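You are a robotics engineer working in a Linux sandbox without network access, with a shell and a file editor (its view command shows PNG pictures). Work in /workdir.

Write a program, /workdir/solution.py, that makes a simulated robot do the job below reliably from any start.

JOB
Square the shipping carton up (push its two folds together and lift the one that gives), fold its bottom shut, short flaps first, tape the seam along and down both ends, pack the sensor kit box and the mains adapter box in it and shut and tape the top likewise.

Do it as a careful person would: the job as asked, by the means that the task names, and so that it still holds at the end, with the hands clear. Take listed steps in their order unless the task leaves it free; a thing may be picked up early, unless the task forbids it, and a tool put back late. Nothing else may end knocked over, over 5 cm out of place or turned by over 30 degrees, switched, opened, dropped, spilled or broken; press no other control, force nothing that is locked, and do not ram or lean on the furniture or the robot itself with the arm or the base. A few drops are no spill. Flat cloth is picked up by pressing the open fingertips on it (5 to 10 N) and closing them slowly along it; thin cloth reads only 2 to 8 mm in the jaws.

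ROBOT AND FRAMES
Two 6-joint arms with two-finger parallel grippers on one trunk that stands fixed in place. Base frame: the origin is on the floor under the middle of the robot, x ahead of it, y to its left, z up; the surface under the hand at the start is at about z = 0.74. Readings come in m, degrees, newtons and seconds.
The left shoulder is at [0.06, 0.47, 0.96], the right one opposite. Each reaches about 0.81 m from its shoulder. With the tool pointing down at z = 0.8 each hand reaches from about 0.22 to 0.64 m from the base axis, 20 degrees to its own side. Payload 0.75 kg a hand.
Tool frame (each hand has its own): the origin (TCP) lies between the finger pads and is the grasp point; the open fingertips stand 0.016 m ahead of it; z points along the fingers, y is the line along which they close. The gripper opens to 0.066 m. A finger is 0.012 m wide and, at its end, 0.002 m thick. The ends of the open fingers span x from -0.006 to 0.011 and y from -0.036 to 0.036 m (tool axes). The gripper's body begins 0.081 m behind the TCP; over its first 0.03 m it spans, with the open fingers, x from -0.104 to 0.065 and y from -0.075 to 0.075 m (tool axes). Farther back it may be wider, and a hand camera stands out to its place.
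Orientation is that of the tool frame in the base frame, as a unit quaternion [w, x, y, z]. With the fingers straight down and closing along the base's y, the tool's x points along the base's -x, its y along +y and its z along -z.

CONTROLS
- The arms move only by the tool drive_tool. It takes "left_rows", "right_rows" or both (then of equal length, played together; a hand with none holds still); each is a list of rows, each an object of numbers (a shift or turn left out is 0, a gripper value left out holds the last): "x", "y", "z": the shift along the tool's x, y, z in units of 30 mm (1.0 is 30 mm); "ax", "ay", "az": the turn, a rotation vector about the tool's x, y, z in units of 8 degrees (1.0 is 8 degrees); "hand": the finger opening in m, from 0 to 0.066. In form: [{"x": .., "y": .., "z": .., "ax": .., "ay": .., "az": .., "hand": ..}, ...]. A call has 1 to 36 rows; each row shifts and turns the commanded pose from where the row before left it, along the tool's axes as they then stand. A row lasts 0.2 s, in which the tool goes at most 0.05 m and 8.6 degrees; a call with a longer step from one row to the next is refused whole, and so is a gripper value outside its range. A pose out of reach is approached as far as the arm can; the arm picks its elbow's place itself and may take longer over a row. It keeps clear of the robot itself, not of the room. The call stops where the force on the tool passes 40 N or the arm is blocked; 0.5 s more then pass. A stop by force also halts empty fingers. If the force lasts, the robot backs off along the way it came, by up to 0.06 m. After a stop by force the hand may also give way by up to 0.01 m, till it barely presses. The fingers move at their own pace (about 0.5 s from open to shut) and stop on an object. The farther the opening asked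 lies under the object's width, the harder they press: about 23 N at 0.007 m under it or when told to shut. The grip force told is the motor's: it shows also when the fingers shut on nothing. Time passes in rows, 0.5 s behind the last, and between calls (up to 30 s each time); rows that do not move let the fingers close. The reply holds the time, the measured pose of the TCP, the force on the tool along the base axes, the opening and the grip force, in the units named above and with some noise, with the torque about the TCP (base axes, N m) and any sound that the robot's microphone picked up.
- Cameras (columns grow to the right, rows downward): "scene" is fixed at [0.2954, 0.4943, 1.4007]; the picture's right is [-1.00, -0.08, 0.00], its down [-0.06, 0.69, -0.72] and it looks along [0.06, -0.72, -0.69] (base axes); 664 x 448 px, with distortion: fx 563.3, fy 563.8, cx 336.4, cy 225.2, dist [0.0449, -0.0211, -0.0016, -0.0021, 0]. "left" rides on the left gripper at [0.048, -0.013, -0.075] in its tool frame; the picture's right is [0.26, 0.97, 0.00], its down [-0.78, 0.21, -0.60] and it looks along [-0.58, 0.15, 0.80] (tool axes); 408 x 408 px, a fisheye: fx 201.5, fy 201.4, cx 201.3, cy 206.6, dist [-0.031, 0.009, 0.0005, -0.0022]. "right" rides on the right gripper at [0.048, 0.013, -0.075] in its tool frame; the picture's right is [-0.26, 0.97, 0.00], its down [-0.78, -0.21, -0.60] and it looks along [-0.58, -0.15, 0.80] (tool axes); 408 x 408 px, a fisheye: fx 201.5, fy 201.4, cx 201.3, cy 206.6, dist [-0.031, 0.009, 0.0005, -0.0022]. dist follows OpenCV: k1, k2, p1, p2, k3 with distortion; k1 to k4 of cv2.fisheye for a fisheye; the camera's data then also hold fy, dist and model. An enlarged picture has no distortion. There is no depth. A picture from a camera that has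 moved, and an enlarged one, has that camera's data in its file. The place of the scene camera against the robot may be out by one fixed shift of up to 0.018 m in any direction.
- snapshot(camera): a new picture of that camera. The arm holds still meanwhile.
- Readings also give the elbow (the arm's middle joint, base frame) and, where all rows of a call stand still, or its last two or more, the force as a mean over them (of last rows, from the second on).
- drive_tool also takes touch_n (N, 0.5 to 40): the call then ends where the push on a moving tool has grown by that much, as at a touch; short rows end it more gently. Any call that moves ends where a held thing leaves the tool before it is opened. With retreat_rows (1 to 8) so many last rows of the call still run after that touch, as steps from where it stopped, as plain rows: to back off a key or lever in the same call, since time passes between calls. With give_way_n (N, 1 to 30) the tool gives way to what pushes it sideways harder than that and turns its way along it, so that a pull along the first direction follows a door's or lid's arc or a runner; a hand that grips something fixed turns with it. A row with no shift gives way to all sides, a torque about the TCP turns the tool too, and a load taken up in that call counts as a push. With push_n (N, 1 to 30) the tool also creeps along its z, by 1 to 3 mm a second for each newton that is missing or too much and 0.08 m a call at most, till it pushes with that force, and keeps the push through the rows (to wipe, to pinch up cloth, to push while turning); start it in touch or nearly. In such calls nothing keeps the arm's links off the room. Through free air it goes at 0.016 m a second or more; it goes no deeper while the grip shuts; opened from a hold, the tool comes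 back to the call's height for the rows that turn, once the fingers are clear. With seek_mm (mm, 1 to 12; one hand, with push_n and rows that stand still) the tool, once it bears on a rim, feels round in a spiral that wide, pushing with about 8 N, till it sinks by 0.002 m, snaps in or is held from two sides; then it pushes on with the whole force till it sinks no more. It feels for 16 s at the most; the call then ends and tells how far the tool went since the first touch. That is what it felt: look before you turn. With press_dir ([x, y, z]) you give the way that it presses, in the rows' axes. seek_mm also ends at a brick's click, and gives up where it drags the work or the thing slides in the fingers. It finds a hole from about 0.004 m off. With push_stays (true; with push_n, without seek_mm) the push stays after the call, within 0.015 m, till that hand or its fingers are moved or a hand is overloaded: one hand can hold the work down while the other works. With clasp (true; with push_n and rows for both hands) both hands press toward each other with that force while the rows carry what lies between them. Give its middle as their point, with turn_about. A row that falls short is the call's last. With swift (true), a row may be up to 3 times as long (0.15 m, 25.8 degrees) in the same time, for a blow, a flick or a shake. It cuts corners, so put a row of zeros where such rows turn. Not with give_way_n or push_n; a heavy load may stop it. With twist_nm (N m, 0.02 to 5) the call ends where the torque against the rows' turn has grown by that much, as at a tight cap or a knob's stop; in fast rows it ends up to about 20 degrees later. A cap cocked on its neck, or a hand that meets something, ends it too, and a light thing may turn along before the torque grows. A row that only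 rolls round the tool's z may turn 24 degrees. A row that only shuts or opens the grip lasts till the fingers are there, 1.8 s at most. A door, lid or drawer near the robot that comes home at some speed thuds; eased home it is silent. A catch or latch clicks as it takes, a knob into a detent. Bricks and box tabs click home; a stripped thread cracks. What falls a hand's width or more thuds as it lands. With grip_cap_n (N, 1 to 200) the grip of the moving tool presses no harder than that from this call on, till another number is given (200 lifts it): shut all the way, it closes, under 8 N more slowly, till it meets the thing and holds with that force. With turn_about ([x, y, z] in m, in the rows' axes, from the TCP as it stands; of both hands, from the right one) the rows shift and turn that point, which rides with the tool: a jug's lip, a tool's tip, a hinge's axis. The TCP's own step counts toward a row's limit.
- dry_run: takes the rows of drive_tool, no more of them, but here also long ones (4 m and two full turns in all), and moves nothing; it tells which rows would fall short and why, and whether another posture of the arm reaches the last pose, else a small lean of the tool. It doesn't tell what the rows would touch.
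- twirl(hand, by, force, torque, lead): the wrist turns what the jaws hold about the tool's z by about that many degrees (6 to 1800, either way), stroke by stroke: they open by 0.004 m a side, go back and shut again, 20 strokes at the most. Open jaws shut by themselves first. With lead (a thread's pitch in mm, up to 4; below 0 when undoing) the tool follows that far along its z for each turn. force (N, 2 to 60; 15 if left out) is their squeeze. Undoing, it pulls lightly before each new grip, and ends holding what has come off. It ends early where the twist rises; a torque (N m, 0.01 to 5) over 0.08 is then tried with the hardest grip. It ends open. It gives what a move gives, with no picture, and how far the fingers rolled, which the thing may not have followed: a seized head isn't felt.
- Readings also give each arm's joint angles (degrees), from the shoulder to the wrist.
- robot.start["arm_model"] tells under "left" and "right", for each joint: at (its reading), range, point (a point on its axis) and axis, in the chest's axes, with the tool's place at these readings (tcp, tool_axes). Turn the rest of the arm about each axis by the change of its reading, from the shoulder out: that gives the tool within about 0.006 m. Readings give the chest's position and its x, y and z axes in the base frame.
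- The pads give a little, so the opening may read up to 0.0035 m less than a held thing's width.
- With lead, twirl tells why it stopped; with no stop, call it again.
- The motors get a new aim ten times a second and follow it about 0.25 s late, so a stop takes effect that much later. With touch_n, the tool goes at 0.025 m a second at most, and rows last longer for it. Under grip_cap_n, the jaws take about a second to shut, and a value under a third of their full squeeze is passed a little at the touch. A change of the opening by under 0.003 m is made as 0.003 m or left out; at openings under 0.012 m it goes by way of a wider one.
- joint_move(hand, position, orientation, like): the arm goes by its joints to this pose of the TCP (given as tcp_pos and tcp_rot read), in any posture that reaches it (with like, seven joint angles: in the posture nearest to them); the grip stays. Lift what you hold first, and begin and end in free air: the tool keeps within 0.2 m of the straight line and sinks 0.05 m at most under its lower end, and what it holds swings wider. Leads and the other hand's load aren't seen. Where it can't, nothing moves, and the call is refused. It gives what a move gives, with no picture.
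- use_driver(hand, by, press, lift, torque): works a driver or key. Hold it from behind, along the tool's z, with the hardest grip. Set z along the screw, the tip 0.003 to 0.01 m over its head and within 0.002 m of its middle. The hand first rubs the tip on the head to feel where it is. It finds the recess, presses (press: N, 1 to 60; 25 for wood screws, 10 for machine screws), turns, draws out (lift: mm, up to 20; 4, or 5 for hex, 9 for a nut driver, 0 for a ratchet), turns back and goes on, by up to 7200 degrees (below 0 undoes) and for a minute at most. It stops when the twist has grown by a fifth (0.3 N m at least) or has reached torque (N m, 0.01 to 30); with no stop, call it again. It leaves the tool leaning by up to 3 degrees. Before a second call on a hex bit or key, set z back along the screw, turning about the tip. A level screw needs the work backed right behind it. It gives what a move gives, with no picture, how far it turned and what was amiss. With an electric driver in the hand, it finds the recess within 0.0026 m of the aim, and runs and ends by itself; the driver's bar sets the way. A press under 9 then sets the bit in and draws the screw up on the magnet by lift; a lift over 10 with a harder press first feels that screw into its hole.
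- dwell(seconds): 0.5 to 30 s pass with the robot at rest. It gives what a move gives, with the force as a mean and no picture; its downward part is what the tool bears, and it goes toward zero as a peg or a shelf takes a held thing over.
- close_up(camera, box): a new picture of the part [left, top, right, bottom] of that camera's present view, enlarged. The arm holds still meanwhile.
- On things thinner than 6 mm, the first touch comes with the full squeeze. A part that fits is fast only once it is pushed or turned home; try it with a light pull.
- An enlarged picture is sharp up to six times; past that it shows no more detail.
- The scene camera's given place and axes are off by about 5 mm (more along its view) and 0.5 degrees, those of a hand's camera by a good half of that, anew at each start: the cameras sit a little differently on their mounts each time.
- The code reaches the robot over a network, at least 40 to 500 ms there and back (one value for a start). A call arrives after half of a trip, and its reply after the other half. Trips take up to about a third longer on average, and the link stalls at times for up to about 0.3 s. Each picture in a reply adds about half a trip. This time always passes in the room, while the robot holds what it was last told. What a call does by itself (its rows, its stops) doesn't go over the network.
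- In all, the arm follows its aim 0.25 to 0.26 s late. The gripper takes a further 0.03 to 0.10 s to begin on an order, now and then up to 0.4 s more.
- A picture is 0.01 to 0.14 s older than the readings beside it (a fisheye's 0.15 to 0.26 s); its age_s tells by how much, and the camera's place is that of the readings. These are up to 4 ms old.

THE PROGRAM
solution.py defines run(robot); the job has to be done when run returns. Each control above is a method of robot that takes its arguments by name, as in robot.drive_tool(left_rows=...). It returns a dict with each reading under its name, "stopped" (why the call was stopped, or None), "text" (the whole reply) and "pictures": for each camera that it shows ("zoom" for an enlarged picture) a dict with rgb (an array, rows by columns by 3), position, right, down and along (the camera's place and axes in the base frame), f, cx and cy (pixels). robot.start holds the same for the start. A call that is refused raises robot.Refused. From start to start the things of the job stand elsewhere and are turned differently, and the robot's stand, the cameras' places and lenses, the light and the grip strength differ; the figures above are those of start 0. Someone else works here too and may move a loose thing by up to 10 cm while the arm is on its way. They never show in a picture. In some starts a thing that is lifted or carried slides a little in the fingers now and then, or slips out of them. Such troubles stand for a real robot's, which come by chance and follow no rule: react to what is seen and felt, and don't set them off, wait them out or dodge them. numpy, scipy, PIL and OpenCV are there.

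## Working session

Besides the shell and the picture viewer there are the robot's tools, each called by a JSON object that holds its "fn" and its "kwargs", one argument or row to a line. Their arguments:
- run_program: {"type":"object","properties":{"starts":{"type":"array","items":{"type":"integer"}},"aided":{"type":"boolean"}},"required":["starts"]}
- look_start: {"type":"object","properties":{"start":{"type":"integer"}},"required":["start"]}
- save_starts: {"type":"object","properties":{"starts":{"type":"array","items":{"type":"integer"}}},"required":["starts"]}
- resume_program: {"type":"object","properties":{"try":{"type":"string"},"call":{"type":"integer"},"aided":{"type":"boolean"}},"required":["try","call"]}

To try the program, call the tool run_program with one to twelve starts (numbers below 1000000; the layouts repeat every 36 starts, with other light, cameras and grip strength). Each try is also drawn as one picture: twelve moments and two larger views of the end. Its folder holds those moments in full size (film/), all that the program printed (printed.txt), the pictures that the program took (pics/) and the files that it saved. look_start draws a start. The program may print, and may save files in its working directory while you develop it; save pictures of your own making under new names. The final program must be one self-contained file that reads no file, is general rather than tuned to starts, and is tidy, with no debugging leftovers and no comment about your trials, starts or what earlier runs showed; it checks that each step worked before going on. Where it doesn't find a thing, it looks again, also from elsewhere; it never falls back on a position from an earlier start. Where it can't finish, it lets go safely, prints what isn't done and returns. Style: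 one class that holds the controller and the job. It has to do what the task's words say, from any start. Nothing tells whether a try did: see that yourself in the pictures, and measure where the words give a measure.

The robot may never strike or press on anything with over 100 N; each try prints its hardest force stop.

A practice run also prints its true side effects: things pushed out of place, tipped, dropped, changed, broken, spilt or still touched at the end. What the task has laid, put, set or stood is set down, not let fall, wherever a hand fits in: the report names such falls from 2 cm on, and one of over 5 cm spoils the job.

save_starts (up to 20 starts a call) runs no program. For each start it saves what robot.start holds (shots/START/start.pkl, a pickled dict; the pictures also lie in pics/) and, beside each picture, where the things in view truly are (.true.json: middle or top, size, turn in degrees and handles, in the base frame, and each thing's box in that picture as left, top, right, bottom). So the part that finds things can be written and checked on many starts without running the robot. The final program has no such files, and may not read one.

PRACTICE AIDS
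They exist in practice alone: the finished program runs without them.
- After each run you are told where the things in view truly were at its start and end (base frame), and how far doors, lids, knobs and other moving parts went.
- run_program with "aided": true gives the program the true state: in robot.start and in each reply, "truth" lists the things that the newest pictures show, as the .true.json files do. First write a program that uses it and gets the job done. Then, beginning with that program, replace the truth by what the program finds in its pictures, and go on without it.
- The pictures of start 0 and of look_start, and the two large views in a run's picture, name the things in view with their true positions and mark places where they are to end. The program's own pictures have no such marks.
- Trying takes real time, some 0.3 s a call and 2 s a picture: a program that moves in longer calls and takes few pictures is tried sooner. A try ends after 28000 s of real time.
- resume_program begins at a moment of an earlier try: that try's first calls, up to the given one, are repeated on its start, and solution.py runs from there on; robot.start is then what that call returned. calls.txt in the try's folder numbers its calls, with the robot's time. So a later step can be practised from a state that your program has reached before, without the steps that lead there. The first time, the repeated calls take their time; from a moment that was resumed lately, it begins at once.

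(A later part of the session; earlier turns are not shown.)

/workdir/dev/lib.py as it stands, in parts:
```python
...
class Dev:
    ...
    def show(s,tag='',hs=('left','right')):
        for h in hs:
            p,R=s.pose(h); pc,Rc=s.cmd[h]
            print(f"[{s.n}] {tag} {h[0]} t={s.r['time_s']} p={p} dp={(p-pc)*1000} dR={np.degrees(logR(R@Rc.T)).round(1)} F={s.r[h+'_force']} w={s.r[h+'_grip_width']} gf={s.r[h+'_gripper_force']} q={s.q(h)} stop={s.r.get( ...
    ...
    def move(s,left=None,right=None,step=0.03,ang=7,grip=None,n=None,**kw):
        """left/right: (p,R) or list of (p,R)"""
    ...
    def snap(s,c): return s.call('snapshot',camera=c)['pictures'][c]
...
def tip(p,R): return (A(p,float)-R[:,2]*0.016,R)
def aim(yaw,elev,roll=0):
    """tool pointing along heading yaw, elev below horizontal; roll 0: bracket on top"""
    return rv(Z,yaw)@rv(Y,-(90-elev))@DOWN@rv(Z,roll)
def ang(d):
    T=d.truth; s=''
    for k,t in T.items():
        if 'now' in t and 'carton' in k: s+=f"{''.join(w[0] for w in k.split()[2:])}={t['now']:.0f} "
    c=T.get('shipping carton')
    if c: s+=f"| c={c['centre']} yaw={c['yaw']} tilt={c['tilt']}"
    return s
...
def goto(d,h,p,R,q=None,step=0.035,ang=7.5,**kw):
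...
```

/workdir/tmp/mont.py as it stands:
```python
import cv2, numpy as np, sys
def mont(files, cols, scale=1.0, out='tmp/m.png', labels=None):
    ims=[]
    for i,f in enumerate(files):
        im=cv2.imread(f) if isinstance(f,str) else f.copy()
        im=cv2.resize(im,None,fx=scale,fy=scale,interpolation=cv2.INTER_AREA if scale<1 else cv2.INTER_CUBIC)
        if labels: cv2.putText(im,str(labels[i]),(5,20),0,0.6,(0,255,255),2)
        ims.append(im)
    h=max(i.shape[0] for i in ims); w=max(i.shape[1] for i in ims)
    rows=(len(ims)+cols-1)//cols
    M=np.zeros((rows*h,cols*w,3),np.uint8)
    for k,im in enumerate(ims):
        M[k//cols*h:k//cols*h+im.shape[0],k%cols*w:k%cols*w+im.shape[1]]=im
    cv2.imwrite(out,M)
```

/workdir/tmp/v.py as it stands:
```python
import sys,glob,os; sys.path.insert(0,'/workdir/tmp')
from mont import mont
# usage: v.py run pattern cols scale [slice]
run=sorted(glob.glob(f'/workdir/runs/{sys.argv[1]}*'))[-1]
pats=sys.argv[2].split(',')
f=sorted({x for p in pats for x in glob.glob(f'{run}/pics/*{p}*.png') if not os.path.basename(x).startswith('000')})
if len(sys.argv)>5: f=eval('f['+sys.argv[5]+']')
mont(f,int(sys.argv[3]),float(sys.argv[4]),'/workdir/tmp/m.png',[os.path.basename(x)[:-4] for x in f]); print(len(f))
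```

{"fn": "resume_program", "kwargs": {
  "try": "010_start6",
  "call": 13,
  "aided": true
}}

```text
start 6: the program ran to its end; ended at 50 s after 20 calls; force stops 0; side effects: pk carton left top is still touched; pk gun is still touched; picture: runs/015_start6/film.png
truly, at the start (base frame, m): shipping carton middle [0.376, -0.065, 0.742], turned -90.0 degrees; sensor kit box middle [0.6, 0.076, 0.76], turned 90.0 degrees; shipping carton inside top [0.331, -0.065, 0.818], turned -90.0 degrees; mains adapter box middle [0.329, 0.132, 0.76], turned 146.0 degrees; shipping carton back wall middle [0.376, -0.215, 0.751], turned to 178.0 degrees (shut 90.0, open 0.0); shipping carton back bottom flap middle [0.287, -0.215, 0.751], turned to 0.0 degrees (shut 90.0, open 0.0); blue patch plug middle [0.422, 0.248, 0.746], turned -90.0 degrees; shipping carton back top flap middle [0.464, -0.215, 0.751], turned to 0.0 degrees (shut 90.0, open 0.0); blue patch lead middle [0.313, 0.272, 0.743]; blue patch plug middle [0.422, 0.296, 0.746], turned -90.0 degrees; shipping carton left wall middle [0.376, -0.035, 0.748], turned to 2.0 degrees (shut 90.0, open 0.0); shipping carton front bottom flap middle [0.287, -0.065, 0.742], turned to 0.0 degrees (shut 90.0, open 0.0); black patch plug middle [0.422, 0.352, 0.746], turned -90.0 degrees; shipping carton front top flap middle [0.464, -0.065, 0.742], turned to 0.0 degrees (shut 90.0, open 0.0); shipping carton left bottom flap middle [0.291, -0.035, 0.748], turned to 0.0 degrees (shut 90.0, open 0.0); shipping carton left top flap middle [0.46, -0.035, 0.748], turned to 0.0 degrees (shut 90.0, open 0.0)
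truly, at the end (base frame, m): shipping carton middle [0.376, -0.065, 0.742], turned -90.0 degrees; sensor kit box middle [0.6, 0.076, 0.76], turned 90.0 degrees; shipping carton inside top [0.331, -0.065, 0.818], turned -90.0 degrees; mains adapter box middle [0.329, 0.132, 0.76], turned 146.0 degrees; shipping carton left top flap middle [0.461, -0.035, 0.748], turned to 0.3 degrees (shut 90.0, open 0.0); red tape gun middle [0.335, -0.047, 0.938], turned -94.0 degrees; shipping carton front top flap middle [0.464, -0.065, 0.742], turned to 0.0 degrees (shut 90.0, open 0.0); shipping carton left wall middle [0.376, -0.035, 0.748], turned to 2.0 degrees (shut 90.0, open 0.0); shipping carton left bottom flap middle [0.291, -0.035, 0.748], turned to 0.4 degrees (shut 90.0, open 0.0); blue patch plug middle [0.422, 0.248, 0.746], turned -90.0 degrees; shipping carton front bottom flap middle [0.287, -0.065, 0.742], turned to -0.0 degrees (shut 90.0, open 0.0); blue patch plug middle [0.422, 0.296, 0.746], turned -90.0 degrees; shipping carton back top flap middle [0.464, -0.215, 0.751], turned to 0.0 degrees (shut 90.0, open 0.0); blue patch lead middle [0.313, 0.272, 0.743]; shipping carton back wall middle [0.375, -0.215, 0.751], turned to 178.0 degrees (shut 90.0, open 0.0); black patch plug middle [0.422, 0.352, 0.746], turned -90.0 degrees
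truly, parts that move: shipping carton back wall turns from 90 (shut) to 0 (open) degrees: 178 at the start, 178 to 178 on the way, 178 at the end; shipping carton back bottom flap turns from 90 (shut) to 0 (open) degrees: 0 at the start, 0 to 0 on the way, 0 at the end; shipping carton back top flap turns from 90 (shut) to 0 (open) degrees: 0 at the start, 0 to 0 on the way, 0 at the end; shipping carton left wall turns from 90 (shut) to 0 (open) degrees: 2 at the start, 2 to 2 on the way, 2 at the end; shipping carton front bottom flap turns from 90 (shut) to 0 (open) degrees: 0 at the start, 0 to 0.1 on the way, -0 at the end; shipping carton front top flap turns from 90 (shut) to 0 (open) degrees: 0 at the start, 0 to 0 on the way, 0 at the end; shipping carton left bottom flap turns from 90 (shut) to 0 (open) degrees: 0 at the start, 0 to 0.4 on the way, 0.4 at the end; shipping carton left top flap turns from 90 (shut) to 0 (open) degrees: 0 at the start, 0 to 0.3 on the way, 0.3 at the end
[3] hold l t=29.0 p=[0.4607 0.0494 0.759 ] dp=[0.7    3.0863 5.6863] dR=[ 0.3  0.1 -0.1] F=[-8.3, 8.5, 10.6] w=0.0 gf=26.0 q=[  34.9   50.5   82.3   66.5   39.  -106.5] stop=None
gun [0.435, -0.042, 0.99] yaw=-39.0 tilt=89 h=[[0.414, -0.04, 1.082]] rw=2 rtf=-0 bw=178 bbf=0 btf=0 ltf=0 lw=2 ftf=0 lbf=0 fbf=0 | c=[0.376, -0.065, 0.742] yaw=-90.0 tilt=0
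0.79 [0.4, -0.6, -0.9] [-0.04, 0.13, 0.03] gun [0.437, -0.041, 0.916] yaw=-21.0 tilt=89 h=[[0.416, -0.04, 1.009]]
0.78 [-0.2, 0.3, -1.1] [-0.06, 0.09, 0.0] gun [0.437, -0.041, 0.907] yaw=-19.0 tilt=89 h=[[0.416, -0.039, 1.0]]
0.77 [0.8, -0.1, 4.0] [-0.16, 0.38, 0.07] gun [0.438, -0.038, 0.906] yaw=3.0 tilt=90 h=[[0.417, -0.038, 0.999]]
0.765 [0.8, 1.5, 5.7] [-0.17, 0.4, 0.01] gun [0.439, -0.038, 0.905] yaw=-5.0 tilt=90 h=[[0.418, -0.037, 0.998]]
0.37 [5.1, 5.2, 7.3] [-0.11, 0.28, 0.02] gun [0.434, -0.038, 0.905] yaw=-18.0 tilt=89 h=[[0.413, -0.036, 0.998]]
0.35 [5.2, 3.7, 6.1] [0.0, 0.27, 0.04] gun [0.414, -0.04, 0.905] yaw=-49.0 tilt=88 h=[[0.394, -0.036, 0.998]]
0.33 [5.2, 2.7, 7.0] [-0.05, 0.23, 0.11] gun [0.395, -0.04, 0.905] yaw=-53.0 tilt=88 h=[[0.375, -0.036, 0.998]]
0.31 [4.3, 2.6, 7.2] [-0.06, 0.24, 0.12] gun [0.375, -0.04, 0.905] yaw=-54.0 tilt=88 h=[[0.355, -0.035, 0.998]]
0.28 [4.2, 3.6, 6.9] [0.05, 0.22, 0.11] gun [0.345, -0.039, 0.905] yaw=-57.0 tilt=88 h=[[0.325, -0.035, 0.998]]
up [0.9, 0.3, -7.6] [0.15, 0.01, -0.04] gun [0.335, -0.047, 0.938] yaw=-94.0 tilt=84 h=[[0.318, -0.038, 1.031]]
```

```bash
cd /workdir; python3 tmp/v.py 015 left,zoom 3 0.8
```

```text
5
```

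View /workdir/tmp/m.png

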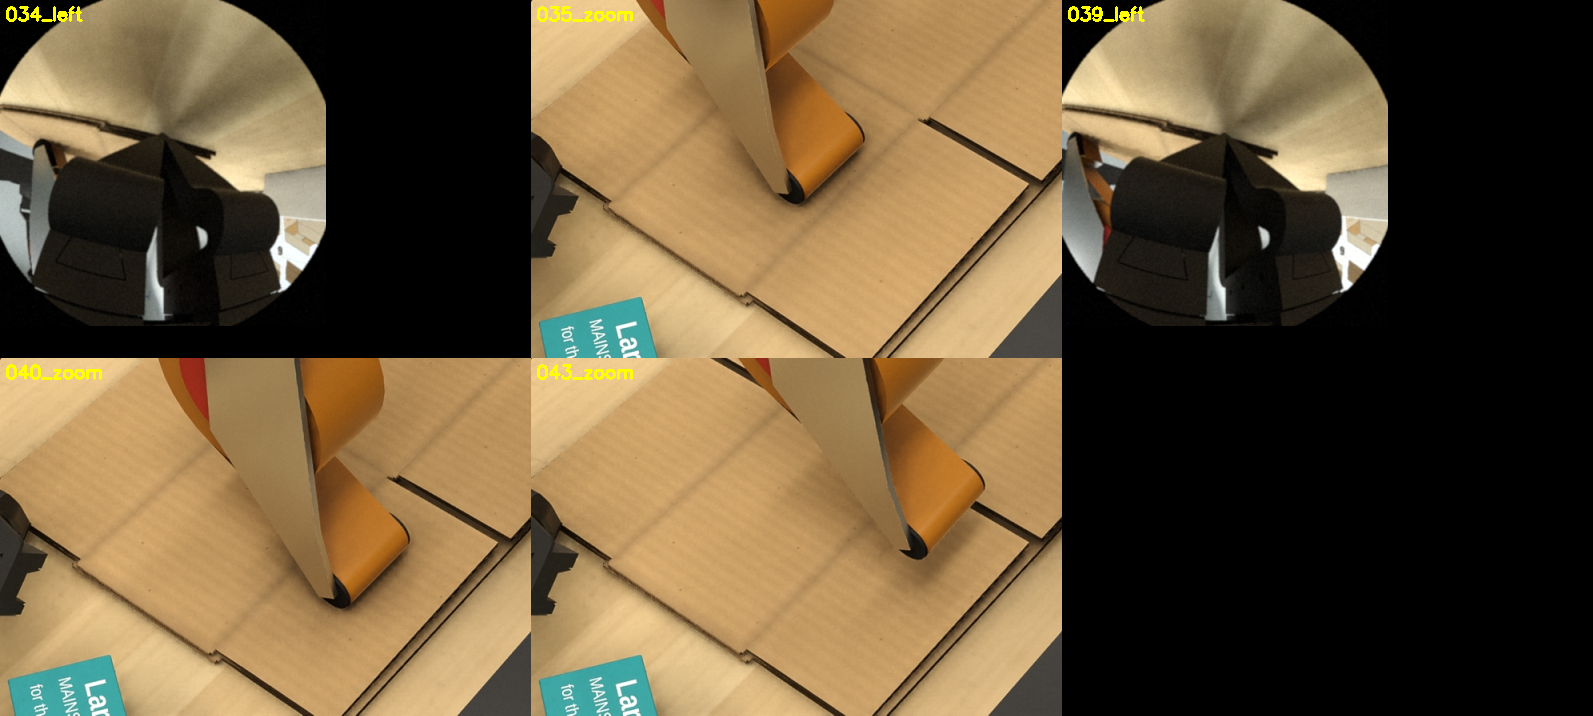

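```bash
cd /workdir; cat > solution.py <<'E'
import sys; sys.path.insert(0,'/workdir/dev')
from lib import *
def run(robot):
    d=Dev(robot)
    x=0.451; yl=-0.058+0.105; yh=-0.058-0.105
    RL=aim(-90,45)
    def arc(th,r=0.15,el=None,dz=-0.008):
        t=np.radians(th); el=el or np.interp(th,[0,60,110],[62,75,95])
        return tip([x,yh-r*np.cos(t),0.745+r*np.sin(t)+dz],aim(90,el))
    goto(d,'left',*tip([x-0.03,yl+0.03,0.83],RL),grip={'left':0.066})
    goto(d,'right',*tip([x,yh-0.175,0.83],aim(90,62)),grip={'right':0.066})
    d.snap('scene')
    d.move(left=tip([x-0.03,yl+0.02,0.76],RL),right=tip([x,yh-0.175,0.76],aim(90,62)))
    d.move(left=tip([x-0.03,yl+0.02,0.735],RL),right=tip([x,yh-0.175,0.735],aim(90,62)),step=0.005); d.show('down')
    d.snap('left'); d.snap('right')
    d.move(left=tip([x-0.03,yl-0.012,0.735],RL),right=arc(0,0.138),step=0.005); d.show('push'); print(ang(d))
    cur=0
    for th in (10,20,30,45,60):
        d.move(right=[arc(a,0.138) for a in np.linspace(cur,th,3)[1:]],step=0.006); cur=th; d.show(f'th{th}',['right']); print(ang(d))
    d.snap('scene'); d.snap('right')
    for th in (60,90,105,120):
        d.move(right=[arc(a,0.145) for a in np.linspace(cur,th,5)[1:]],step=0.01); d.show(f'th{th}'); print(ang(d))
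        cur=10
        d.move(right=[arc(a,0.15) for a in np.linspace(th,th-50,5)[1:]],step=0.01); cur=th-50; d.show(f'back',['right']); print(ang(d))
E
```

```text
(no output)
```

{"fn": "run_program", "kwargs": {
  "starts": [9],
  "aided": true
}}

```text
start 9: the program ran to its end; ended at 67 s after 23 calls; force stops 0; side effects: pk carton right is still touched; picture: runs/016_start9/film.png
truly, at the start (base frame, m): sensor kit box middle [0.631, 0.087, 0.76], turned 86.0 degrees; shipping carton inside top [0.406, -0.058, 0.818], turned -90.0 degrees; mains adapter box middle [0.5, 0.184, 0.76], turned 149.0 degrees; shipping carton back bottom flap middle [0.36, -0.208, 0.751], turned to 0.0 degrees (shut 90.0, open 0.0); shipping carton left bottom flap middle [0.366, -0.028, 0.748], turned to 0.0 degrees (shut 90.0, open 0.0); shipping carton front bottom flap middle [0.361, -0.058, 0.742], turned to 0.0 degrees (shut 90.0, open 0.0); blue patch lead middle [0.363, 0.322, 0.743]; shipping carton right bottom flap middle [0.364, -0.238, 0.744], turned to -0.0 degrees (shut 90.0, open 0.0); shipping carton back wall middle [0.449, -0.209, 0.751], turned to 178.0 degrees (shut 90.0, open 0.0); shipping carton left wall middle [0.45, -0.029, 0.748], turned to 2.0 degrees (shut 90.0, open 0.0); blue patch plug middle [0.472, 0.298, 0.746], turned -90.0 degrees; shipping carton right wall middle [0.449, -0.239, 0.744], turned to 2.0 degrees (shut 90.0, open 0.0); blue patch plug middle [0.472, 0.346, 0.746], turned -90.0 degrees; shipping carton left top flap middle [0.535, -0.029, 0.748], turned to 0.0 degrees (shut 90.0, open 0.0); shipping carton back top flap middle [0.538, -0.209, 0.751], turned to 0.0 degrees (shut 90.0, open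 0.0); shipping carton front top flap middle [0.539, -0.059, 0.742], turned to 0.0 degrees (shut 90.0, open 0.0)
truly, at the end (base frame, m): shipping carton middle [0.445, -0.089, 0.745], turned -92.0 degrees; sensor kit box middle [0.631, 0.087, 0.76], turned 86.0 degrees; shipping carton inside top [0.405, -0.088, 0.824], turned -92.0 degrees; mains adapter box middle [0.5, 0.184, 0.76], turned 149.0 degrees; shipping carton left wall middle [0.452, 0.013, 0.822], turned to 86.6 degrees (shut 90.0, open 0.0); shipping carton right wall middle [0.446, -0.201, 0.821], turned to 86.6 degrees (shut 90.0, open 0.0); shipping carton left bottom flap middle [0.367, 0.015, 0.826], turned to 0.0 degrees (shut 90.0, open 0.0); shipping carton back wall middle [0.453, -0.098, 0.898], turned to 93.4 degrees (shut 90.0, open 0.0); shipping carton right top flap middle [0.531, -0.203, 0.816], turned to -0.0 degrees (shut 90.0, open 0.0); shipping carton left top flap middle [0.537, 0.011, 0.817], turned to 0.0 degrees (shut 90.0, open 0.0); shipping carton right bottom flap middle [0.361, -0.198, 0.826], turned to -0.0 degrees (shut 90.0, open 0.0); shipping carton back top flap middle [0.542, -0.101, 0.893], turned to 0.0 degrees (shut 90.0, open 0.0); shipping carton back bottom flap middle [0.365, -0.096, 0.903], turned to 0.0 degrees (shut 90.0, open 0.0); shipping carton front bottom flap middle [0.356, -0.087, 0.75], turned to 0.3 degrees (shut 90.0, open 0.0); shipping carton front top flap middle [0.533, -0.092, 0.742], turned to 3.4 degrees (shut 90.0, open 0.0); red tape gun middle [0.526, -0.412, 0.769], turned -12.0 degrees
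truly, parts that move: shipping carton back bottom flap turns from 90 (shut) to 0 (open) degrees: 0 at the start, 0 to 0 on the way, 0 at the end; shipping carton left bottom flap turns from 90 (shut) to 0 (open) degrees: 0 at the start, 0 to 0 on the way, 0 at the end; shipping carton front bottom flap turns from 90 (shut) to 0 (open) degrees: 0 at the start, 0 to 0.3 on the way, 0.3 at the end; shipping carton right bottom flap turns from 90 (shut) to 0 (open) degrees: -0 at the start, -0 to -0 on the way, -0 at the end; shipping carton back wall turns from 90 (shut) to 0 (open) degrees: 178 at the start, 53.3 to 178 on the way, 93.4 at the end; shipping carton left wall turns from 90 (shut) to 0 (open) degrees: 2 at the start, 2 to 126.7 on the way, 86.6 at the end; shipping carton right wall turns from 90 (shut) to 0 (open) degrees: 2 at the start, 2 to 126.7 on the way, 86.6 at the end; shipping carton left top flap turns from 90 (shut) to 0 (open) degrees: 0 at the start, 0 to 0 on the way, 0 at the end
[   8.2   30.4  109.1   39.1   42.8 -110.3] stop=None
bbf=0 lbf=0 fbf=0 rbf=-0 bw=171 lw=9 rw=9 ltf=0 btf=0 ftf=0 rtf=-0 | c=[0.45, -0.063, 0.742] yaw=-90.0 tilt=0
[18] th90 l t=44.0 p=[0.4353 0.0534 0.7549] dp=[14.3     7.0863  8.5863] dR=[-0.6 -0.6  1.6] F=[-0.7, 5.7, 6.9] w=0.0659 gf=0.1 q=[  36.5   47.5   91.    76.8   35.  -116.1] stop=None
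[18] th90 r t=44.0 p=[ 0.4554 -0.1672  0.9087] dp=[ 4.4    -3.3626 10.7219] dR=[ 1.3 -0.7 -0.8] F=[-3.7, -5.1, 7.8] w=0.0659 gf=0.0 q=[ 36.2  29.3  77.    3.2  70.5 -54. ] stop=None
bbf=0 lbf=0 fbf=0 rbf=-0 bw=85 lw=95 rw=95 ltf=0 btf=0 ftf=0 rtf=-0 | c=[0.452, -0.072, 0.742] yaw=-90.0 tilt=0
[19] back r t=48.2 p=[ 0.4603 -0.2963  0.8567] dp=[  9.3    -13.0963   8.1841] dR=[-0.  -1.2 -1.2] F=[1.3, -8.6, 9.1] w=0.0659 gf=0.0 q=[ 15.2  21.2 104.   23.8  50.5 -88.5] stop=None
bbf=0 lbf=0 fbf=0 rbf=-0 bw=138 lw=42 rw=42 ltf=0 btf=0 ftf=0 rtf=-0 | c=[0.452, -0.071, 0.742] yaw=-89.0 tilt=0
[20] th105 l t=53.1 p=[0.4408 0.058  0.7556] dp=[19.8    11.6863  9.2863] dR=[-1.  -0.3  2.3] F=[-2.0, 12.7, 8.9] w=0.0659 gf=0.0 q=[  35.7   47.5   90.9   77.2   35.4 -116.2] stop=None
[20] th105 r t=53.1 p=[ 0.4629 -0.1435  0.9053] dp=[ 11.9    -18.8661  12.2627] dR=[-0.3 -0.4 -1.7] F=[-9.0, -15.0, 10.3] w=0.0659 gf=0.0 q=[ 40.1  37.6  63.3  -2.9  81.  -47.8] stop=None
bbf=0 lbf=0 fbf=0 rbf=-0 bw=77 lw=103 rw=103 ltf=0 btf=0 ftf=0 rtf=-0 | c=[0.454, -0.073, 0.742] yaw=-90.0 tilt=0
[21] back r t=57.3 p=[ 0.4559 -0.2589  0.8895] dp=[ 4.9    -5.431  14.2534] dR=[ 0.4 -1.1  0.1] F=[-3.8, -7.2, 16.7] w=0.0659 gf=0.1 q=[ 21.5  19.7  98.4  18.1  56.2 -78.2] stop=None
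bbf=0 lbf=0 fbf=0 rbf=-0 bw=117 lw=63 rw=63 ltf=0 btf=0 ftf=0 rtf=-0 | c=[0.45, -0.077, 0.742] yaw=-90.0 tilt=0
[22] th120 l t=62.2 p=[0.4397 0.0559 0.7547] dp=[18.7     9.5863  8.3863] dR=[-0.9 -0.4  2.1] F=[1.2, 7.5, 3.6] w=0.0657 gf=0.1 q=[  36.    47.6   90.7   77.1   35.2 -116.2] stop=None
[22] th120 r t=62.2 p=[ 0.4655 -0.1089  0.8841] dp=[ 14.5    -19.7945   5.5872] dR=[-1.  -0.  -0.8] F=[-9.0, -17.1, 5.2] w=0.0659 gf=0.0 q=[ 43.3  46.9  50.5  -4.4  86.8 -45.6] stop=None
bbf=0 lbf=0 fbf=0 rbf=-0 bw=53 lw=127 rw=127 ltf=0 btf=0 ftf=1 rtf=-0 | c=[0.457, -0.091, 0.745] yaw=-89.0 tilt=2
[23] back r t=66.4 p=[ 0.456  -0.2114  0.9075] dp=[ 5.      5.956  13.8401] dR=[ 1.4 -1.7 -0. ] F=[2.8, 0.4, 12.9] w=0.0657 gf=0.0 q=[ 28.9  22.1  90.   11.5  60.9 -66.2] stop=None
bbf=0 lbf=0 fbf=0 rbf=-0 bw=93 lw=87 rw=87 ltf=0 btf=0 ftf=3 rtf=-0 | c=[0.445, -0.089, 0.745] yaw=-92.0 tilt=3
```

```bash
cd /workdir; ls; ls runs; cat dev/lib.py; echo ------; cat solution.py; cat tmp/v.py
```

```text
dev
pics
runs
shots
solution.py
start0
tmp
003_start18
004_start6
005_start13
006_start6
007_start6
008_start6
009_start6
010_start6
011_start6
012_start6
013_start6
014_start6
015_start6
016_start9
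import numpy as np, cv2, pickle, os, json
from scipy.spatial.transform import Rotation as Rot
np.set_printoptions(precision=4,suppress=True,linewidth=200)
A=np.array
def unit(v):
    v=A(v,float); return v/np.linalg.norm(v)
def q2R(q): return Rot.from_quat([q[1],q[2],q[3],q[0]]).as_matrix()
def R2q(R):
    q=Rot.from_matrix(R).as_quat(); return [float(q[3]),float(q[0]),float(q[1]),float(q[2])]
def rv(axis,deg): return Rot.from_rotvec(unit(axis)*np.radians(deg)).as_matrix()
def logR(R): return Rot.from_matrix(R).as_rotvec()
def expR(v): return Rot.from_rotvec(v).as_matrix()
def frame(z,y=None,x=None):
    z=unit(z)
    if y is not None:
        x=unit(np.cross(y,z))
    else:
        x=unit(A(x,float)-z*np.dot(x,z))
    return np.column_stack([x,np.cross(z,x),z])
DOWN=frame([0,0,-1],y=[0,1,0])
X,Y,Z=np.eye(3)
# arm: ViperX-like
def fk(side,q):
    s=1 if side=='left' else -1
    q=np.radians(q)
    R=rv(Z,np.degrees(-s*q[0])); p=A([0.06,0.47*s,0.96])
    R=R@expR(Y*q[1]); p=p+R@A([0.06,0,0.3]); el=p
    return R,p
class Chain:
    def __init__(s,m,chest=(0,0,0.96)):
        k=[0,1,3,4,5,6]
        s.at=A(m['at'])[k]; s.rng=A(m['range'])[k]; s.pt=A(m['point'])[k]+chest; s.ax=A([unit(a) for a in A(m['axis'])[k]])
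        s.tcp=A(m['tcp'])+chest; u,_,vt=np.linalg.svd(A(m['tool_axes']).T); s.R=u@vt
    def fk(s,q,full=False):
        R=np.eye(3); t=np.zeros(3); pts=[];axs=[]
        for i in range(6):
            pts.append(R@s.pt[i]+t); axs.append(R@s.ax[i])
            Ri=expR(s.ax[i]*np.radians(q[i]-s.at[i]))
            t=t+R@(s.pt[i]-Ri@s.pt[i]); R=R@Ri
        p=R@s.tcp+t
        if full: return p,R@s.R,A(pts),A(axs)
        return p,R@s.R
    def jac(s,q):
        p,R,pts,axs=s.fk(q,True)
        return np.vstack([np.cross(axs,p-pts).T,axs.T])
    def ik(s,p,R,q0,it=60):
        q=A(q0,float)
        for _ in range(it):
            pp,RR,pts,axs=s.fk(q,True)
            e=np.r_[p-pp,0.2*logR(R@RR.T)]
            if np.linalg.norm(e)<1e-5: break
            J=np.vstack([np.cross(axs,pp-pts).T,0.2*axs.T])
            d=J.T@np.linalg.solve(J@J.T+1e-5*np.eye(6),e)
            d*=min(1,0.3/np.abs(d).max())
            q=np.clip(q+np.degrees(d),s.rng[:,0],s.rng[:,1])
        return q,np.linalg.norm(e)
def project(cam,P):
    P=np.atleast_2d(P)-A(cam['position']); M=A([cam['right'],cam['down'],cam['along']]); c=P@M.T
    f=cam['f']; fy=cam.get('fy',f); mod=cam.get('model')
    if mod=='fisheye':
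        r=np.hypot(c[:,0],c[:,1])+1e-12; th=np.arctan2(r,c[:,2]); k=cam['dist']
        d=th*(1+k[0]*th**2+k[1]*th**4+k[2]*th**6+k[3]*th**8); x=c[:,0]/r*d; y=c[:,1]/r*d
    else:
        x=c[:,0]/c[:,2]; y=c[:,1]/c[:,2]
        if mod=='radial':
            k1,k2,p1,p2,k3=cam['dist']; r2=x*x+y*y; g=1+k1*r2+k2*r2**2+k3*r2**3
            x,y=x*g+2*p1*x*y+p2*(r2+2*x*x), y*g+p1*(r2+2*y*y)+2*p2*x*y
    return np.column_stack([cam['cx']+f*x,cam['cy']+fy*y])
def rays(cam,uv):
    uv=np.atleast_2d(A(uv,float)); f=cam['f']; fy=cam.get('fy',f); mod=cam.get('model')
    x=(uv[:,0]-cam['cx'])/f; y=(uv[:,1]-cam['cy'])/fy
    if mod=='fisheye':
        d=np.hypot(x,y)+1e-12; th=d.copy(); k=cam['dist']
        for _ in range(8): th=d/(1+k[0]*th**2+k[1]*th**4+k[2]*th**6+k[3]*th**8)
        c=np.column_stack([x/d*np.sin(th),y/d*np.sin(th),np.cos(th)])
    else:
        if mod=='radial':
            k1,k2,p1,p2,k3=cam['dist']; x0,y0=x.copy(),y.copy()
            for _ in range(8):
                r2=x*x+y*y; g=1+k1*r2+k2*r2**2+k3*r2**3
                x,y=(x0-2*p1*x*y-p2*(r2+2*x*x))/g,(y0-p1*(r2+2*y*y)-2*p2*x*y)/g
        c=np.column_stack([x,y,np.ones_like(x)]); c/=np.linalg.norm(c,axis=1)[:,None]
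    return c@A([cam['right'],cam['down'],cam['along']])
def onplane(cam,uv,z):
    d=rays(cam,uv); o=A(cam['position']); return o+d*((z-o[2])/d[:,2])[:,None]
def loadpic(path):
    c=json.load(open(path[:-4]+'.json')); c['rgb']=cv2.imread(path)[:,:,::-1].copy(); return c
class Dev:
    def __init__(s,robot):
        s.rb=robot; s.r=robot.start; s.truth={}; s.n=0; s.note(s.r)
        s.cmd={h:s.pose(h) for h in ('left','right')}
        m=pickle.load(open('/workdir/shots/0/start.pkl','rb'))['arm_model']; s.ch={h:Chain(m[h]) for h in m}
    def note(s,r):
        if 'left_tcp_pos' in r: s.r=r
        for t in r.get('truth',[]) or []: s.truth[t['name']]=t
        return r
    def call(s,name,**k):
        s.n+=1
        r=s.note(getattr(s.rb,name)(**k))
        ex=[l for l in r['text'].split('\n') if not l.startswith(('time_s','left_','right_','chest','left joints allow','right joints allow')) and name not in ('close_up','snapshot','dry_run')]
        if ex: print(f'  !![{s.n}]',' / '.join(ex)[:400])
        return r
    def jmove(s,h,p,R,like=None):
        k={} if like is None else {'like':[float(v) for v in np.insert(A(like,float),2,0)]}
        r=s.call('joint_move',hand=h,position=[float(v) for v in p],orientation=R2q(R),**k); s.cmd[h]=(A(p,float),R); return r
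    def pose(s,h): return A(s.r[h+'_tcp_pos']),q2R(s.r[h+'_tcp_rot'])
    def q(s,h): return A(s.r[h+'_joint angles'])[[0,1,3,4,5,6]]
    def show(s,tag='',hs=('left','right')):
        for h in hs:
            p,R=s.pose(h); pc,Rc=s.cmd[h]
            print(f"[{s.n}] {tag} {h[0]} t={s.r['time_s']} p={p} dp={(p-pc)*1000} dR={np.degrees(logR(R@Rc.T)).round(1)} F={s.r[h+'_force']} w={s.r[h+'_grip_width']} gf={s.r[h+'_gripper_force']} q={s.q(h)} stop={s.r.get('stopped')}")
    def rows(s,start,poses):
        p,R=start; out=[]
        for p2,R2 in poses:
            d=R.T@(p2-p)/0.03; a=np.degrees(logR(R.T@R2))/8
            out.append(dict(x=float(d[0]),y=float(d[1]),z=float(d[2]),ax=float(a[0]),ay=float(a[1]),az=float(a[2]))); p,R=p2,R2
        return out
    def move(s,left=None,right=None,step=0.03,ang=7,grip=None,n=None,**kw):
        """left/right: (p,R) or list of (p,R)"""
        way={h:([t] if isinstance(t,tuple) else list(t)) for h,t in (('left',left),('right',right)) if t is not None}
        K=max(len(w) for w in way.values())
        cur={h:s.cmd[h] for h in way}; seq={h:[] for h in way}
        for k in range(K):
            tg={}
            for h in way:
                p,R=way[h][min(k,len(way[h])-1)]
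                tg[h]=(cur[h][0] if p is None else A(p,float),cur[h][1] if R is None else R)
            m=n or max(1,int(np.ceil(max(max(np.linalg.norm(tg[h][0]-cur[h][0])/step,np.degrees(np.linalg.norm(logR(tg[h][1]@cur[h][1].T)))/ang) for h in way))))
            for h in way:
                w=logR(tg[h][1]@cur[h][1].T)
                seq[h]+=[(cur[h][0]+(tg[h][0]-cur[h][0])*i/m,expR(w*i/m)@cur[h][1]) for i in range(1,m+1)]
            cur=tg
        N=len(seq[next(iter(way))])
        for i in range(0,N,36):
            a={}
            for h in way:
                a[h+'_rows']=s.rows(s.cmd[h],seq[h][i:i+36])
                if grip and h in grip: a[h+'_rows'][0]['hand']=grip[h]
            r=s.call('drive_tool',**a,**kw)
            for h in way: s.cmd[h]=seq[h][i:i+36][-1]
            if r['stopped']:
                print('STOP',r['stopped'])
                for h in way: s.cmd[h]=s.pose(h)
                break
        return r
    def grip(s,h,w,**kw): return s.call('drive_tool',**{h+'_rows':[{'hand':w}]},**kw)
    def snap(s,c): return s.call('snapshot',camera=c)['pictures'][c]
    def zoom(s,c,box): return s.call('close_up',camera=c,box=[int(b) for b in box])['pictures']['zoom']
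def tip(p,R): return (A(p,float)-R[:,2]*0.016,R)
def aim(yaw,elev,roll=0):
    """tool pointing along heading yaw, elev below horizontal; roll 0: bracket on top"""
    return rv(Z,yaw)@rv(Y,-(90-elev))@DOWN@rv(Z,roll)
def ang(d):
    T=d.truth; s=''
    for k,t in T.items():
        if 'now' in t and 'carton' in k: s+=f"{''.join(w[0] for w in k.split()[2:])}={t['now']:.0f} "
    c=T.get('shipping carton')
    if c: s+=f"| c={c['centre']} yaw={c['yaw']} tilt={c['tilt']}"
    return s
def ortho(cam,c,yaw,z,half=(0.18,0.1),res=0.0005,grid=True):
    us=np.arange(-half[0],half[0],res); vs=np.arange(half[1],-half[1],-res)
    U,V=np.meshgrid(us,vs); R=rv(Z,yaw)
    P=np.stack([U,V,0*U],-1).reshape(-1,3)@R.T+[c[0],c[1],z]
    uv=project(cam,P).reshape(U.shape+(2,)).astype(np.float32)
    im=cv2.remap(cam['rgb'][:,:,::-1].copy(),uv[...,0],uv[...,1],cv2.INTER_CUBIC)
    if grid:
        for u in np.arange(-0.3,0.31,0.02):
            for v in np.arange(-0.3,0.31,0.02):
                cv2.circle(im,(int(round((u+half[0])/res)),int(round((half[1]-v)/res))),3 if abs(u)+abs(v)<1e-6 else 1,(255,255,0),-1)
    return im
def look(d,cam,P,half=60,c=None):
    c=c or (d.rb.start['pictures'].get('scene') if cam=='scene' else None) or d.snap(cam)
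    H,W=c['rgb'].shape[:2]; u=project(c,P)[0]; hx=half*W/H
    u=np.clip(u,[hx,half],[W-1-hx,H-1-half])
    return d.zoom(cam,[u[0]-hx,u[1]-half,u[0]+hx,u[1]+half])
def gun(d):
    g=d.truth.get('red tape gun'); return f"gun {g['centre']} yaw={g['yaw']} tilt={g['tilt']} h={g['handles']}" if g else ''
def best_ik(ch,p,R,near=None):
    out=[]
    for s in ([0,10,100,0,50,0],[0,10,100,0,-50,0],[20,10,100,90,50,-90],[20,10,100,-90,50,90],[20,10,100,90,-50,90],[20,10,100,-90,-50,-90],[20,10,100,0,50,150],[20,10,100,0,50,-150]):
        q,e=ch.ik(A(p,float),R,s)
        if e<1e-3 and not any(np.abs(q-o).max()<2 for o in out): out.append(q)
    key=(lambda q:np.abs(q[3])+0.3*abs(q[5])) if near is None else (lambda q:np.abs(q-near).sum())
    return sorted(out,key=key)
def goto(d,h,p,R,q=None,step=0.035,ang=7.5,**kw):
    ch=d.ch[h]; q0,_=ch.ik(*d.cmd[h],d.q(h))
    if q is None: q=best_ik(ch,p,R,near=None)[0]
    def leg(a,b):
        n=int(np.abs(b-a).max()/4)+2
        P=[ch.fk(a+(b-a)*t) for t in np.linspace(0,1,n+1)]
        L=sum(max(np.linalg.norm(P[i+1][0]-P[i][0])/step,np.degrees(np.linalg.norm(logR(P[i+1][1]@P[i][1].T)))/ang,np.abs(b-a).max()/n/8) for i in range(n))
        m=int(L*1.1)+1
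        return d.move(**{h:[ch.fk(a+(b-a)*t) for t in np.linspace(0,1,m+1)[1:]]},step=0.049,ang=8.5,**kw)
    if False:
        t0=(np.sign(q0[4])*min(12,abs(q0[4]))-q0[4])/(q[4]-q0[4]); t1=(np.sign(q[4])*min(12,abs(q[4]))-q0[4])/(q[4]-q0[4])
        a=q0+(q-q0)*t0; b=q0+(q-q0)*t1
        if t0>1e-3: leg(q0,a)
        d.jmove(h,*ch.fk(b),b); q0=b
    return leg(q0,q)
------
import sys; sys.path.insert(0,'/workdir/dev')
from lib import *
def run(robot):
    d=Dev(robot)
    x=0.451; yl=-0.058+0.105; yh=-0.058-0.105
    RL=aim(-90,45)
    def arc(th,r=0.15,el=None,dz=-0.008):
        t=np.radians(th); el=el or np.interp(th,[0,60,110],[62,75,95])
        return tip([x,yh-r*np.cos(t),0.745+r*np.sin(t)+dz],aim(90,el))
    goto(d,'left',*tip([x-0.03,yl+0.03,0.83],RL),grip={'left':0.066})
    goto(d,'right',*tip([x,yh-0.175,0.83],aim(90,62)),grip={'right':0.066})
    d.snap('scene')
    d.move(left=tip([x-0.03,yl+0.02,0.76],RL),right=tip([x,yh-0.175,0.76],aim(90,62)))
    d.move(left=tip([x-0.03,yl+0.02,0.735],RL),right=tip([x,yh-0.175,0.735],aim(90,62)),step=0.005); d.show('down')
    d.snap('left'); d.snap('right')
    d.move(left=tip([x-0.03,yl-0.012,0.735],RL),right=arc(0,0.138),step=0.005); d.show('push'); print(ang(d))
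    cur=0
    for th in (10,20,30,45,60):
        d.move(right=[arc(a,0.138) for a in np.linspace(cur,th,3)[1:]],step=0.006); cur=th; d.show(f'th{th}',['right']); print(ang(d))
    d.snap('scene'); d.snap('right')
    for th in (60,90,105,120):
        d.move(right=[arc(a,0.145) for a in np.linspace(cur,th,5)[1:]],step=0.01); d.show(f'th{th}'); print(ang(d))
        cur=10
        d.move(right=[arc(a,0.15) for a in np.linspace(th,th-50,5)[1:]],step=0.01); cur=th-50; d.show(f'back',['right']); print(ang(d))
import sys,glob,os; sys.path.insert(0,'/workdir/tmp')
from mont import mont
# usage: v.py run pattern cols scale [slice]
run=sorted(glob.glob(f'/workdir/runs/{sys.argv[1]}*'))[-1]
pats=sys.argv[2].split(',')
f=sorted({x for p in pats for x in glob.glob(f'{run}/pics/*{p}*.png') if not os.path.basename(x).startswith('000')})
if len(sys.argv)>5: f=eval('f['+sys.argv[5]+']')
mont(f,int(sys.argv[3]),float(sys.argv[4]),'/workdir/tmp/m.png',[os.path.basename(x)[:-4] for x in f]); print(len(f))
```

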